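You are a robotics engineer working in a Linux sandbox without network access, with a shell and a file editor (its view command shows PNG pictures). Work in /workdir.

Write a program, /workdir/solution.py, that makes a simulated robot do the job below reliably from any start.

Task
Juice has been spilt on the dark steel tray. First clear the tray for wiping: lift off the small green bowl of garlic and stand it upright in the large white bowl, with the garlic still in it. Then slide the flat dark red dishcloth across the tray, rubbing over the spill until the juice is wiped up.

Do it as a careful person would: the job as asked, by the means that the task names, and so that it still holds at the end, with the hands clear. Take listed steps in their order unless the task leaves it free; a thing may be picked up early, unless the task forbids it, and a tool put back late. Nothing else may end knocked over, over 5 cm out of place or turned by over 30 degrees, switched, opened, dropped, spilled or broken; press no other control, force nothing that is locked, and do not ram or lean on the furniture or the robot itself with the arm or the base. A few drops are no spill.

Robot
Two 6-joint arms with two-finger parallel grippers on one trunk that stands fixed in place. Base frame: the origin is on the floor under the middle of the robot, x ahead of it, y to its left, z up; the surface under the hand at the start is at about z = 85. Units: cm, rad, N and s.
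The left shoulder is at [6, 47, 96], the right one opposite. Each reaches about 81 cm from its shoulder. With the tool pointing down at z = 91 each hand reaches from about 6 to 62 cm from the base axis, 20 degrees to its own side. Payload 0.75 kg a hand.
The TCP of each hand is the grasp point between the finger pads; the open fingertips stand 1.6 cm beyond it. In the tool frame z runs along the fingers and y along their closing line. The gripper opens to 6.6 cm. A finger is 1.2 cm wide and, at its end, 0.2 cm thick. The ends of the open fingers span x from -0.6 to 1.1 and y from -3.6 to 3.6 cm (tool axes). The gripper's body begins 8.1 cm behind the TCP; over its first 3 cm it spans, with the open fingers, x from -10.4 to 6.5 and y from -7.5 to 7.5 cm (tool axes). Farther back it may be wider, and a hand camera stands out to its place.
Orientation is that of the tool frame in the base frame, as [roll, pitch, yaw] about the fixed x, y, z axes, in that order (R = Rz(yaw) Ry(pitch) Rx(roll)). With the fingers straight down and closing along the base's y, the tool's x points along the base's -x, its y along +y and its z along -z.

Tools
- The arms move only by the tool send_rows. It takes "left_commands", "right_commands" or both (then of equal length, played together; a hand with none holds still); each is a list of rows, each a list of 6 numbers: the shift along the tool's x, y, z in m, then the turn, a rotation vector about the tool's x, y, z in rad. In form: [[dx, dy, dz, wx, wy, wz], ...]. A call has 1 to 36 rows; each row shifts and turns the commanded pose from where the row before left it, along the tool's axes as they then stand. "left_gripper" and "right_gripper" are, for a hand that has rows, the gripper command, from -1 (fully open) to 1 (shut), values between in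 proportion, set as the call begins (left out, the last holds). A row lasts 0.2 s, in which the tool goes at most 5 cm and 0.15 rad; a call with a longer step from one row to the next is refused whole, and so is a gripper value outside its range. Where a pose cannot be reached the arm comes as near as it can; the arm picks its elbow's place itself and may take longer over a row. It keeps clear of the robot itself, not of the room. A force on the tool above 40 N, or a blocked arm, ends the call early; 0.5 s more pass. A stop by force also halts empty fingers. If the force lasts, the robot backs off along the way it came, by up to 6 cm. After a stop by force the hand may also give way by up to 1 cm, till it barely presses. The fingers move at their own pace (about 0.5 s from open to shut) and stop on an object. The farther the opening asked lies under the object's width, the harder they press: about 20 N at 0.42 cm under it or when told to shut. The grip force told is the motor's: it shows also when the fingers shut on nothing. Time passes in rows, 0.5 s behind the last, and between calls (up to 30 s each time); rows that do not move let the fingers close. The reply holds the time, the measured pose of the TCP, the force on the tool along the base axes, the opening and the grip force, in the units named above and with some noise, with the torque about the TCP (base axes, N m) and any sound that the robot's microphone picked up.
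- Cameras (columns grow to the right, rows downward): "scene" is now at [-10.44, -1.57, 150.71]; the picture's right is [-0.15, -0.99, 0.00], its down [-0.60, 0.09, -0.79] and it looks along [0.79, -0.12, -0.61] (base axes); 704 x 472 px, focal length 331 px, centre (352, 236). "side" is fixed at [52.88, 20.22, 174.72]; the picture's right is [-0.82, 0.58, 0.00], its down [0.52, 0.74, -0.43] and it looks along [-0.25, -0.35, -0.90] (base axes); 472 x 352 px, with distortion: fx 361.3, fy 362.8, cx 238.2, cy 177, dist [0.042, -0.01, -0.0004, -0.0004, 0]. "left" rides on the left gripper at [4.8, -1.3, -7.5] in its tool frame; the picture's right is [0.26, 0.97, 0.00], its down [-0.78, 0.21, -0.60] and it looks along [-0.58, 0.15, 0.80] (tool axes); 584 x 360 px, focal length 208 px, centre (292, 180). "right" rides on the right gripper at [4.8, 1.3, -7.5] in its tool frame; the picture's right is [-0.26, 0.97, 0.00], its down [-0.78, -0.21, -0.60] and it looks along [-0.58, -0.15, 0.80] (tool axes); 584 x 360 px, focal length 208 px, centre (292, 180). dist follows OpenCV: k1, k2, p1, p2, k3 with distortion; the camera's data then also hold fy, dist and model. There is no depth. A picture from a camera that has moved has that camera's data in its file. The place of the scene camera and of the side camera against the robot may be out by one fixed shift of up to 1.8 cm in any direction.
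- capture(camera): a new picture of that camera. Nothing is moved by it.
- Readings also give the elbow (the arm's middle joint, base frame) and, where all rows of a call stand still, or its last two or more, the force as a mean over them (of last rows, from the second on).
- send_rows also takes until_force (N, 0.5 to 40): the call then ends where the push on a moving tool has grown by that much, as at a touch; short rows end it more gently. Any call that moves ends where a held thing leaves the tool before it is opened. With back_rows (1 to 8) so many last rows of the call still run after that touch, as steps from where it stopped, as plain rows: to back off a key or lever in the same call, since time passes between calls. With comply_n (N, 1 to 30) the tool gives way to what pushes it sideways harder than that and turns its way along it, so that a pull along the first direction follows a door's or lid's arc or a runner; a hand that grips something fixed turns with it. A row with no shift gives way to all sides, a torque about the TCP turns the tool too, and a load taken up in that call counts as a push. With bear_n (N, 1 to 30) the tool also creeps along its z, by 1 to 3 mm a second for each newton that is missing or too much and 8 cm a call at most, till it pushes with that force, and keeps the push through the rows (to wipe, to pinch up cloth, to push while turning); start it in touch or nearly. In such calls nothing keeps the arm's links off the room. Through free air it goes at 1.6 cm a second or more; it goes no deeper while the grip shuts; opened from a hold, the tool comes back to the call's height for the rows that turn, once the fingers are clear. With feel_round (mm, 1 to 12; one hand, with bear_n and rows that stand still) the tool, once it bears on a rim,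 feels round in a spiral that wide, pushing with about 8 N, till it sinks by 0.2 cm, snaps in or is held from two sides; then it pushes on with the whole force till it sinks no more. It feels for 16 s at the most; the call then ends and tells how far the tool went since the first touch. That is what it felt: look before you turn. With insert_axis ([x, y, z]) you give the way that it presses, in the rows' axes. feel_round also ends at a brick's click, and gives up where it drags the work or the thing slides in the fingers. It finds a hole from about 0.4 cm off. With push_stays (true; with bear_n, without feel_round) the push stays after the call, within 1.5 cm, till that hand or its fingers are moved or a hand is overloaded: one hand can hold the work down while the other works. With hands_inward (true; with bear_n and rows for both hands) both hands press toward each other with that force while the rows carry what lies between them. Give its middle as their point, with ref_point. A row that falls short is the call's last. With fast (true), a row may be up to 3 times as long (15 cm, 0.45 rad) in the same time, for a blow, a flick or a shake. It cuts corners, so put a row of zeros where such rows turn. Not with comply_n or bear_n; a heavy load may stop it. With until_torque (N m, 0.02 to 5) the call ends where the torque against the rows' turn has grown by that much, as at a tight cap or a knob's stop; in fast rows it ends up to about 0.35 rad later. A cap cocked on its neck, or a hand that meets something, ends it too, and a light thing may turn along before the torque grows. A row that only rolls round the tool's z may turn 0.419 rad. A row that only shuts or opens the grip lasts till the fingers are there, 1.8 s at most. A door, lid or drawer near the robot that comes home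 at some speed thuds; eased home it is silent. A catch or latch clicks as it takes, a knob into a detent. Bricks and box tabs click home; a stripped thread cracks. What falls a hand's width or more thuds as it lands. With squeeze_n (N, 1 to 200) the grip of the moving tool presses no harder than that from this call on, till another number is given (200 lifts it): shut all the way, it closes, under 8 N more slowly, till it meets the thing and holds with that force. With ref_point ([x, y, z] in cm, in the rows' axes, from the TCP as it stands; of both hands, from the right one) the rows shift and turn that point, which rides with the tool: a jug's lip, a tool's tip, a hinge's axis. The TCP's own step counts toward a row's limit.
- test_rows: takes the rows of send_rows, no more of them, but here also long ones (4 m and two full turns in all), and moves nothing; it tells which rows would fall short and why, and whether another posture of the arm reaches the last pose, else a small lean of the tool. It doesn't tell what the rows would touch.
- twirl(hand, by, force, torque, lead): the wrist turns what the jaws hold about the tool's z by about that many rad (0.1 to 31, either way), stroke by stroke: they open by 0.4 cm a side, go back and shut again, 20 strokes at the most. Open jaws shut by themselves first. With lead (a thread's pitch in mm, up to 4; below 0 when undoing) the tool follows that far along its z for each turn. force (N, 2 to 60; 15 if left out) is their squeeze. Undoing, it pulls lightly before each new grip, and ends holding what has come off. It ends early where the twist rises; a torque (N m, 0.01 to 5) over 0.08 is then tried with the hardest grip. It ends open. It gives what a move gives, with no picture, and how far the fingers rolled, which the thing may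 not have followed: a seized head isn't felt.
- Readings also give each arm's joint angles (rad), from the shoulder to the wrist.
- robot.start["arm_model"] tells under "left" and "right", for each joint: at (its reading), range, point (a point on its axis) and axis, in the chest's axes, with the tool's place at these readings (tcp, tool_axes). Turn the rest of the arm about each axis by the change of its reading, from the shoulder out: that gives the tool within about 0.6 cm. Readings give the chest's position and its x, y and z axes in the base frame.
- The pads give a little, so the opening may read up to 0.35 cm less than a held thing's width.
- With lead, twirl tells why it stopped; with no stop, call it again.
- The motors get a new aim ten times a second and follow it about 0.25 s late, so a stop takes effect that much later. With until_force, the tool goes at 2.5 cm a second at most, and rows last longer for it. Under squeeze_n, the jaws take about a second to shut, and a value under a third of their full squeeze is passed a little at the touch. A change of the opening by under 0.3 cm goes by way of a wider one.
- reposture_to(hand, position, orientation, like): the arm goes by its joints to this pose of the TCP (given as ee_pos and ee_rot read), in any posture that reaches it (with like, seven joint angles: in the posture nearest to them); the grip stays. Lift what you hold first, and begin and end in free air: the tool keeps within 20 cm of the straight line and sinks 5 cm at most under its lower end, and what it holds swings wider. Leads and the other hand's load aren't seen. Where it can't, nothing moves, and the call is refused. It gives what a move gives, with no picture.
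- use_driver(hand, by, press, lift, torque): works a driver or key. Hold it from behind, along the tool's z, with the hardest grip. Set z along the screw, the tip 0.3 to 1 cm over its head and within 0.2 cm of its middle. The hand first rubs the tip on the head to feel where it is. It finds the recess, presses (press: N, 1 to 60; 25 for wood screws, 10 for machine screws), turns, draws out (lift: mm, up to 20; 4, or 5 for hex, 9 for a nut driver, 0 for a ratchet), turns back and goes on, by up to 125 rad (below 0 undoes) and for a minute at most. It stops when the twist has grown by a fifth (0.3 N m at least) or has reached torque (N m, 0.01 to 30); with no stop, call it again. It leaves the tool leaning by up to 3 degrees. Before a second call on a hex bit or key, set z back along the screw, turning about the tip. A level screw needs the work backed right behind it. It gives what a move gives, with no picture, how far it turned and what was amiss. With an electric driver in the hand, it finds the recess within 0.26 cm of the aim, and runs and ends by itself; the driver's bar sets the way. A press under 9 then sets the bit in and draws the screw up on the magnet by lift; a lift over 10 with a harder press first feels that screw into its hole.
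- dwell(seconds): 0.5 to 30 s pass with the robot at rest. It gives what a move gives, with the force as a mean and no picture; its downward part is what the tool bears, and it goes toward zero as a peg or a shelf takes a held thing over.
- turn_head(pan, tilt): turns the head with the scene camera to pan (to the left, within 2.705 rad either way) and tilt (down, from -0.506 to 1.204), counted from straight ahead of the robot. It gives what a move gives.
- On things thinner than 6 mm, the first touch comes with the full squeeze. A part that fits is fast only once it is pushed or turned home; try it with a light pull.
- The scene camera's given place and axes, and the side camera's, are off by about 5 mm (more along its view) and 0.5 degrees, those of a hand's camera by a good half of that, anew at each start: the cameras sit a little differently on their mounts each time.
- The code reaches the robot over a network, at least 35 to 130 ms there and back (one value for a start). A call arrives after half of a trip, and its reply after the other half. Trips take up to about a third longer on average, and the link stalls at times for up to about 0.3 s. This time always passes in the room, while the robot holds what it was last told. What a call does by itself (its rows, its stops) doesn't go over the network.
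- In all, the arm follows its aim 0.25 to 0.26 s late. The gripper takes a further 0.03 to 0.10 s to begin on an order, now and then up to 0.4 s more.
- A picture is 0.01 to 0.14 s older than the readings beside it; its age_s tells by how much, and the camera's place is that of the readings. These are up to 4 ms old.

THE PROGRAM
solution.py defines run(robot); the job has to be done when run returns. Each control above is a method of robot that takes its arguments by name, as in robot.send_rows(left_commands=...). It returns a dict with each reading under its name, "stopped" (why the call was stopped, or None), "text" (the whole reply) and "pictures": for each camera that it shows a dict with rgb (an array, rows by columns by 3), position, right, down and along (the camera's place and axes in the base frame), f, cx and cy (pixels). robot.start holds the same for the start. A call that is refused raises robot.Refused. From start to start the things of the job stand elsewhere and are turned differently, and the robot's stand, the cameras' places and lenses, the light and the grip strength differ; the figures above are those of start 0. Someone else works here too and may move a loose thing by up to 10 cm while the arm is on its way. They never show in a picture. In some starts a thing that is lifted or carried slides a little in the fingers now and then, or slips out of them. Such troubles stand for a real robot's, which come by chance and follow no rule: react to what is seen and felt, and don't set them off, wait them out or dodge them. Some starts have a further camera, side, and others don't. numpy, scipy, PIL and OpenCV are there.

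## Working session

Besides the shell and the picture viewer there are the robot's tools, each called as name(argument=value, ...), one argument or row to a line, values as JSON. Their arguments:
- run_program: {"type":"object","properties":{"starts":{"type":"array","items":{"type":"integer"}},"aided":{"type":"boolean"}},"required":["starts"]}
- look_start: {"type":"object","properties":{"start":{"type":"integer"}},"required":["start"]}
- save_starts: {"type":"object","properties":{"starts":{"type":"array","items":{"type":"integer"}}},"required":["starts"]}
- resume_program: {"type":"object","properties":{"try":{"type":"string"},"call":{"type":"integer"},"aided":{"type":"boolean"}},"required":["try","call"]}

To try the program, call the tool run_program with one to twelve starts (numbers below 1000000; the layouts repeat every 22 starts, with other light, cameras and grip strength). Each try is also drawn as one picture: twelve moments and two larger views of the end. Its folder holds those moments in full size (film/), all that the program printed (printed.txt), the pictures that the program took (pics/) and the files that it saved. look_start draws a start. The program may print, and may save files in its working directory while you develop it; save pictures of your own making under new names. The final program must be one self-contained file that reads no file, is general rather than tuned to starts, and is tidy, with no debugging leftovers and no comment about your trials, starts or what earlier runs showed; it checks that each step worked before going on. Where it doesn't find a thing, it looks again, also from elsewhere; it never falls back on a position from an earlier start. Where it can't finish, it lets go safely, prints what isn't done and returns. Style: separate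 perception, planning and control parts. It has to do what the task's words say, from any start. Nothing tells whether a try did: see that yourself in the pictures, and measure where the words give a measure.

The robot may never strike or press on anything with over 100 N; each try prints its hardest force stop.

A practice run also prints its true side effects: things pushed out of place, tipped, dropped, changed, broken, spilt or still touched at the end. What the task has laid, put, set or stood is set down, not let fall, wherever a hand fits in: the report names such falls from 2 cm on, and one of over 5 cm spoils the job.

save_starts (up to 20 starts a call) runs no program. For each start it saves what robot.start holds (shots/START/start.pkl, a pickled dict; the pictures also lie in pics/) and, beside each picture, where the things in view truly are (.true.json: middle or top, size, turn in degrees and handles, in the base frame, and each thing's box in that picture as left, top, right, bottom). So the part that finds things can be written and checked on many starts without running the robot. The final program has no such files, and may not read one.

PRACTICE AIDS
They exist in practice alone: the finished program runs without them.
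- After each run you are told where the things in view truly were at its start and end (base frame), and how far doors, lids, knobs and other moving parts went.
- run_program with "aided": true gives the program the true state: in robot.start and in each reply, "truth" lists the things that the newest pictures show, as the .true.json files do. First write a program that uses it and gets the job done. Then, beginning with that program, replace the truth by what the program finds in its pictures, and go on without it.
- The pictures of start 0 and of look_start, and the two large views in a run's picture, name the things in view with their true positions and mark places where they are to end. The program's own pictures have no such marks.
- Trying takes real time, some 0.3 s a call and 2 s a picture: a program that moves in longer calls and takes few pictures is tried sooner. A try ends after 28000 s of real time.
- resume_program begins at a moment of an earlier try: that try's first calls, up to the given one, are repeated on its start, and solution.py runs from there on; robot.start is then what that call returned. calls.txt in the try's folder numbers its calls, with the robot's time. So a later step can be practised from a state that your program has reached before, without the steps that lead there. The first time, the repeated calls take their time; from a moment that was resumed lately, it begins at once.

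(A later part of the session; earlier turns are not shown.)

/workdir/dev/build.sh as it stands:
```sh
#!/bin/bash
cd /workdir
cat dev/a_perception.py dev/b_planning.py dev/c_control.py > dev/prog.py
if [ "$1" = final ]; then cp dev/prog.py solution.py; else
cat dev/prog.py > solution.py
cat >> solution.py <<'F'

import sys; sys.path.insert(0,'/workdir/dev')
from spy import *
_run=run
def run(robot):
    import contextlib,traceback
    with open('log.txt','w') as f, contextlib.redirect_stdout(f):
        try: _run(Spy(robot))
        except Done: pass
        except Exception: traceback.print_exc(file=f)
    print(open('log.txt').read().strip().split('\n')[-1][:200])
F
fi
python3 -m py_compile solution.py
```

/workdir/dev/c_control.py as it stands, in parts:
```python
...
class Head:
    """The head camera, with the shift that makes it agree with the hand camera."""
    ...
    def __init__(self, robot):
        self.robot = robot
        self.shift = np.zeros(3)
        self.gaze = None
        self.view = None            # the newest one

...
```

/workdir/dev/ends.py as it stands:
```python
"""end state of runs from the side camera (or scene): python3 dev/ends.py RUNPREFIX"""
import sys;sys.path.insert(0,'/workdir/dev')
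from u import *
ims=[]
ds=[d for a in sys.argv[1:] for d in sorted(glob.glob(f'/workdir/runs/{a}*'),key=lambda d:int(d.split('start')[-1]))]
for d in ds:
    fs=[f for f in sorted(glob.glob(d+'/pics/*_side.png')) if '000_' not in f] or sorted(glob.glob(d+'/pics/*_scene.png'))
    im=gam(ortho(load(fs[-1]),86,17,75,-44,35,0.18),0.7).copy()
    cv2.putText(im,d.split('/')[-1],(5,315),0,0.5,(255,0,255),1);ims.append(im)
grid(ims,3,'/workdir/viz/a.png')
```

```bash
cd /workdir; python3 dev/ends.py 018; for d in runs/018*; do echo $d; grep -E "afresh|juice|overlap|pinch e|garlic|relay|cloth share" $d/log.txt | cut -c1-70 | tr '\n' ';'; echo; done
```

```text
runs/018_start10
 * left relay [56.32  0.5 ]; * garlic 0.88; * pinch error [ 0.2   0.38 -0.22]; * overlap 3.05 swing 0.12; * overlap 3.04 swing 0.11; * right relay None; * garlic 0.86; * pinch error [ 0.07  0.   -0.04]; * overlap 2.65 swing 0.04; * overlap 2.87 swing 0.02; * right relay None; * garlic 0.80; * juice 42.50 Rect[50.  14.5] [32.5 38.5] 0 Rect[41.4  2.2] [12.4 12.; * cloth share 1.00; * cloth share 1.00; * cloth share 1.00; * juice 0.00 Rect[50.  14.5] [32.5 38.5] 0 Rect[42.2  3.5] [12.8 12.6; * cloth share 1.00; * cloth share 1.00; * cloth share 1.00; * juice 0.00 Rect[50.  14.5] [32.5 38.5] 0 Rect[41.88  3.88] [12.86 1;
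runs/018_start17
 * right relay None; * garlic 0.91; * pinch error [ 0.17 -0.22 -0.02]; * overlap 2.37 swing 0.03; * overlap 1.88 swing 0.05; * right relay None; * garlic 0.89; * juice 39.00 Rect[50.9 13. ] [32.5 38.5] 0 Rect[41.9  1.6] [11.8 12.; * cloth share 1.00; * cloth share 1.00; * cloth share 1.00; * juice 0.00 Rect[50.9 13. ] [32.5 38.5] 0 Rect[42.9  2.6] [12.2 12.4; * cloth share 1.00; * cloth share 1.00; * cloth share 1.00; * juice 0.00 Rect[50.9 13. ] [32.5 38.5] 0 Rect[43.06  2.49] [12.31 1;
runs/018_start18
 * right relay None; * garlic 0.87; * pinch error [-0.11 -0.2  -0.18]; * overlap 2.54 swing 0.05; * overlap 2.64 swing 0.04; * right relay None; * garlic 0.87; * juice 37.50 Rect[50. 13.] [32.5 38.5] 0 Rect[41.   1.8] [11.6 12.4]; * cloth share 0.96; * cloth share 0.98; * cloth share 0.99; * juice 0.00 Rect[50. 13.] [32.5 38.5] 0 Rect[41.6   2.21] [12.13 12.; * cloth share 0.96; * cloth share 0.98; * cloth share 0.99; * juice 0.00 Rect[50. 13.] [32.5 38.5] 0 Rect[42.3   2.55] [11.94 12.;
runs/018_start19
 * right relay None; * garlic 0.86; * pinch error [-0.01  0.29 -0.08]; * overlap 2.63 swing 0.06; * overlap 2.74 swing 0.05; * right relay None; * garlic 0.84; * juice 40.69 Rect[50.6 13.3] [32.5 38.5] 0 Rect[41.8  1.9] [12.  12.; * cloth share 0.97; * cloth share 0.98; * cloth share 0.99; * juice 0.00 Rect[50.6 13.3] [32.5 38.5] 0 Rect[42.4  2.8] [12.4 12.4; * cloth share 0.98; * cloth share 0.99; * cloth share 0.99; * juice 0.00 Rect[50.6 13.3] [32.5 38.5] 0 Rect[42.68  2.65] [12.67 1;
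runs/018_start20
 * right relay None; * garlic 0.91; * pinch error [ 0.08  0.02 -0.04]; * overlap 2.36 swing 0.09; * overlap 2.42 swing 0.08; * right relay None; * garlic 0.89; * juice 39.12 Rect[50.  13.6] [32.5 38.5] 0 Rect[41.3  1.5] [12.2 12.; * cloth share 0.92; * cloth share 0.99; * cloth share 1.00; * juice 0.00 Rect[50.  13.6] [32.5 38.5] 0 Rect[41.89  3.07] [12.45 1; * cloth share 0.99; * cloth share 1.00; * cloth share 1.00; * juice 0.00 Rect[50.  13.6] [32.5 38.5] 0 Rect[42.06  3.25] [12.72 1;
runs/018_start21
 * right relay None; * garlic 0.92; * pinch error [0.03 0.06 0.09]; * overlap 2.63 swing 0.08; * overlap 1.75 swing 0.07; * right relay None; * garlic 0.84; * juice 35.88 Rect[50.3  7.3] [32.5 38.5] 0 Rect[41.4 -3.9] [12.  12.; * cloth share 1.00; * cloth share 1.00; * cloth share 1.00; * juice 0.00 Rect[50.3  7.3] [32.5 38.5] 0 Rect[42.2  -3.27] [12.67 1; * cloth share 1.00; * cloth share 1.00; * cloth share 1.00; * juice 0.00 Rect[50.3  7.3] [32.5 38.5] 0 Rect[42.69 -3.2 ] [12.7  1;
runs/018_start8
 * left relay [59.57  0.8 ]; * garlic 0.85; * pinch error [ 0.21  0.19 -0.03]; * overlap 2.57 swing 0.04; * overlap 2.64 swing 0.03; * right relay None; * garlic 0.83; * pinch error [-0.15 -0.02 -0.02]; * overlap 2.50 swing 0.09; * overlap 2.63 swing 0.09; * right relay None; * garlic 0.81; * juice 39.44 Rect[55.7 14.8] [32.5 38.5] 0 Rect[46.9  2.8] [12.2 12.; * cloth share 1.00; * cloth share 1.00; * cloth share 1.00; * juice 0.00 Rect[55.7 14.8] [32.5 38.5] 0 Rect[47.55  3.95] [12.67 1; * cloth share 1.00; * cloth share 1.00; * cloth share 1.00; * juice 0.00 Rect[55.7 14.8] [32.5 38.5] 0 Rect[47.84  4.42] [12.78 1;
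```

View /workdir/viz/a.png

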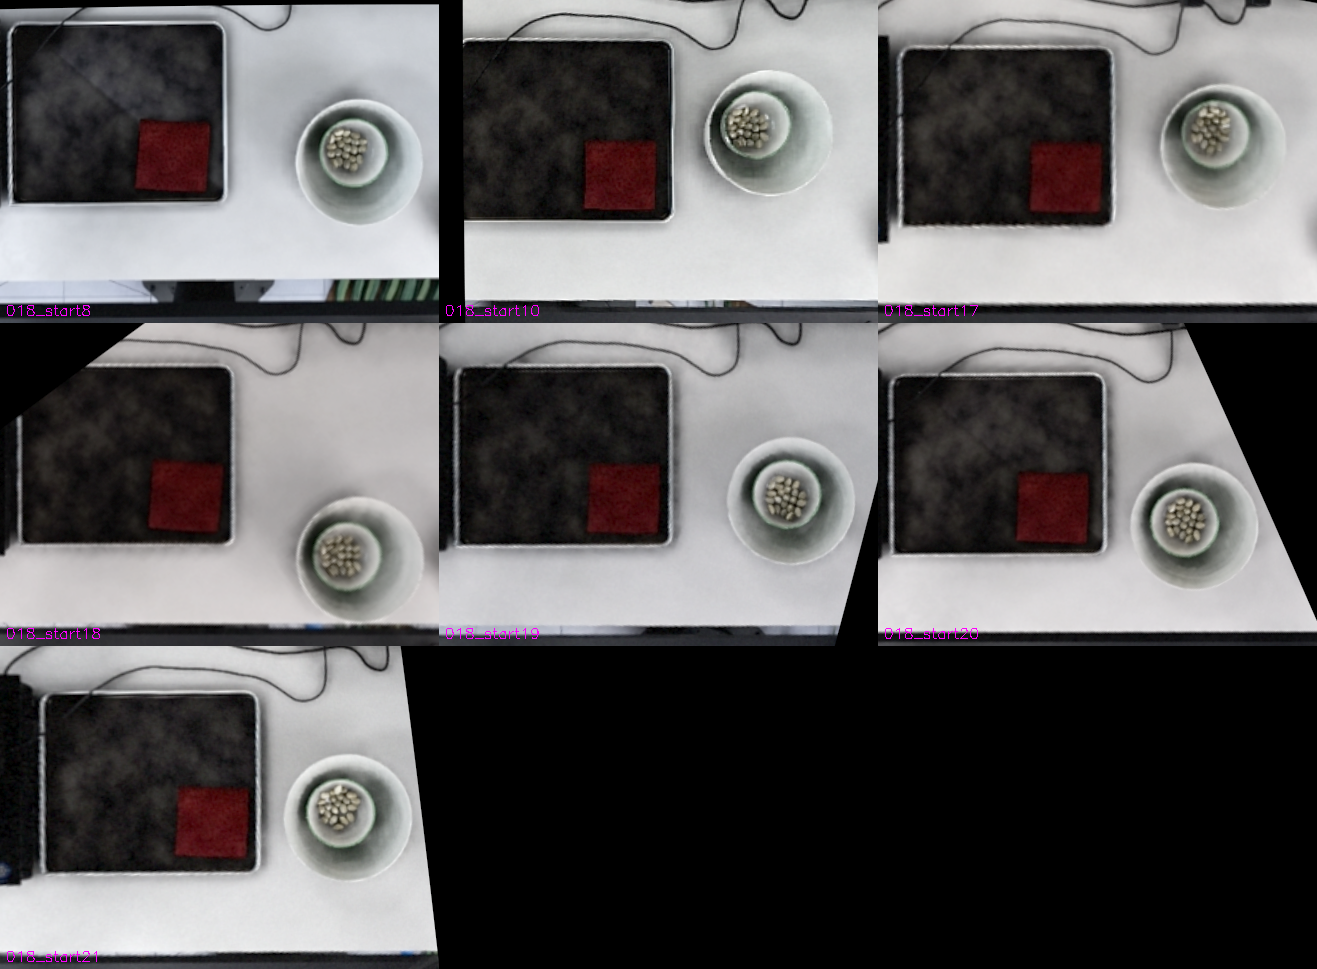

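```bash
cd /workdir; python3 - <<'E'
s=open('dev/build.sh').read()
s=s.replace('then cp dev/prog.py solution.py; else',"then grep -vE '^ *(log\\(|DEBUG_|if DEBUG_)|self.robot = robot  # dev' dev/prog.py > solution.py; else")
open('dev/build.sh','w').write(s)
s=open('dev/c_control.py').read()
s=s.replace('''        self.robot = robot
        self.head = Head(robot)''','''        self.robot = robot  # dev
        self.head = Head(robot)''')
open('dev/c_control.py','w').write(s)
E
dev/build.sh final; grep -nE "log\(|DEBUG|dev" solution.py; wc solution.py; python3 -m pyflakes solution.py; for s in 17 21; do grep -E "held|capture right G| r .* w 0\.[1-9]|overlap" runs/018_start$s/log.txt | cut -c1-150 | tail -22; echo; done
```

```text
 1071  5358 47286 solution.py
18 r 1 t 24.5 [52.66, 1.79, 89.91] F [-9.1, -10.7, -0.9] w 0.31 16.4 q4 0.866 
19 r 1 t 25.8 [52.65, 1.81, 89.93] F [-22.5, -23.4, 0.6] w 0.28 32.2 q4 0.864 
20 r 6 t 27.5 [51.76, 0.9, 92.06] F [24.8, 26.9, -3.8] w 0.28 32.5 q4 0.885 
21 capture right G[55.9, 4.5, 90.7] tilt 13 yaw -91.0
 * held Rim[0.09 5.14 1.02] n[-0.03  0.33 -0.94] s0.45 base Rim[55.09  4.48 93.95] n[-0.13 -0.19  0.97] s0.45 tilt 13.26
 * overlap 2.37 swing 0.03
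22 r 7 t 29.6 [47.34, -3.71, 96.51] F [-21.6, -23.9, -9.6] w 0.28 32.8 q4 0.84 
23 capture right G[51.4, -0.5, 93.5] tilt 4 yaw -92.0
 * held Rim[0.06 5.08 1.54] n[-0.05  0.34 -0.94] s0.45 base Rim[50.97  0.16 96.52] n[0.06 0.01 1.  ] s0.45 tilt 3.25
 * overlap 1.88 swing 0.05
25 r 10 t 32.5 [46.05, -24.38, 100.95] F [18.5, 11.5, 1.6] w 0.28 33.0 q4 1.548 
26 capture right G[50.8, -22.2, 97.9] tilt 4 yaw -108.0
 * held Rim[0.05 5.05 1.49] n[-0.05  0.34 -0.94] s0.44 base Rim[ 50.6  -21.74 100.88] n[0.07 0.02 1.  ] s0.44 tilt 4.14
28 r 4 t 34.1 [46.21, -24.95, 95.9] F [1.7, 1.3, 6.2] w 0.28 33.6 q4 1.71 
29 capture right G[51.0, -22.7, 93.1] tilt 2 yaw -109.0
 * held Rim[0.07 5.07 1.45] n[-0.05  0.34 -0.94] s0.47 base Rim[ 50.81 -22.36  96.06] n[0.04 0.   1.  ] s0.47 tilt 2.48
30 r 6 t 36.0 [46.49, -25.27, 92.59] F [2.3, 2.1, 6.1] w 0.28 33.6 q4 1.773 
31 capture right G[51.3, -23.0, 89.8] tilt 2 yaw -109.0
 * held Rim[0.14 5.04 1.31] n[-0.06  0.36 -0.93] s0.48 base Rim[ 50.99 -22.65  92.9 ] n[0.05 0.01 1.  ] s0.48 tilt 3.04
32 r 12 t 38.7 [46.79, -25.12, 90.97] F [-0.4, 0.2, -0.6] w 0.28 32.7 q4 1.801 stopped in row 10 (right hand): the force on the tool changed by as muc
33 capture right G[51.7, -22.9, 88.4] tilt 1 yaw -109.0
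35 capture right G[51.7, -22.8, 88.3] tilt 0 yaw -109.0

17 r 1 t 23.9 [52.64, -3.95, 89.2] F [-7.2, -7.9, 1.0] w 0.48 11.3 q4 0.887 
18 r 1 t 25.2 [52.63, -3.94, 89.18] F [-7.4, -7.7, 0.4] w 0.46 13.3 q4 0.887 
19 r 1 t 26.5 [52.63, -3.94, 89.15] F [-7.2, -6.6, -0.7] w 0.45 23.0 q4 0.887 
20 r 6 t 28.3 [51.61, -4.9, 90.99] F [4.8, 4.3, -8.5] w 0.43 22.9 q4 0.885 
21 capture right G[55.2, -0.5, 90.1] tilt 5 yaw -85.0
 * held Rim[0.43 5.16 0.33] n[ 0.02  0.25 -0.97] s0.44 base Rim[54.99 -1.24 92.42] n[-0.08 -0.05  1.  ] s0.44 tilt 5.06
 * overlap 2.63 swing 0.08
22 r 6 t 30.2 [50.36, -6.03, 93.44] F [-10.4, -8.1, -10.0] w 0.43 23.0 q4 0.787 
23 capture right G[54.0, -1.5, 91.1] tilt 1 yaw -84.0
 * held Rim[0.43 5.13 1.23] n[ 0.    0.26 -0.97] s0.44 base Rim[53.94 -2.13 93.51] n[ 0.02 -0.    1.  ] s0.44 tilt 1.31
 * overlap 1.75 swing 0.07
25 r 13 t 33.7 [40.13, -29.56, 101.67] F [14.9, 8.1, 3.2] w 0.38 23.4 q4 1.773 
26 capture right G[44.8, -26.7, 98.5] tilt 5 yaw -108.0
 * held Rim[0.01 5.04 1.76] n[-0.05  0.25 -0.97] s0.46 base Rim[ 44.82 -27.12 100.94] n[ 0.08 -0.03  1.  ] s0.46 tilt 4.79
28 r 4 t 35.4 [39.75, -29.06, 96.7] F [2.7, 1.2, 5.5] w 0.38 22.9 q4 1.922 
29 capture right G[44.5, -26.1, 93.6] tilt 2 yaw -107.0
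 * held Rim[0.04 5.08 1.79] n[-0.05  0.25 -0.97] s0.47 base Rim[ 44.47 -26.54  96.07] n[0.04 0.01 1.  ] s0.47 tilt 2.06
30 r 6 t 37.3 [39.77, -29.03, 93.41] F [2.3, 1.9, 5.7] w 0.38 23.2 q4 1.99 
31 capture right G[44.5, -26.0, 90.4] tilt 2 yaw -107.0
 * held Rim[0.06 5.12 1.82] n[-0.05  0.25 -0.97] s0.48 base Rim[ 44.51 -26.45  92.77] n[0.03 0.01 1.  ] s0.48 tilt 1.77
32 r 11 t 40.3 [40.06, -28.86, 91.12] F [2.0, 0.8, 0.0] w 0.36 23.6 q4 2.03 stopped in row 11 (right hand): the force on the tool changed by as much a
33 capture right G[44.9, -25.9, 88.3] tilt 0 yaw -107.0
python3.13: No module named pyflakes
```

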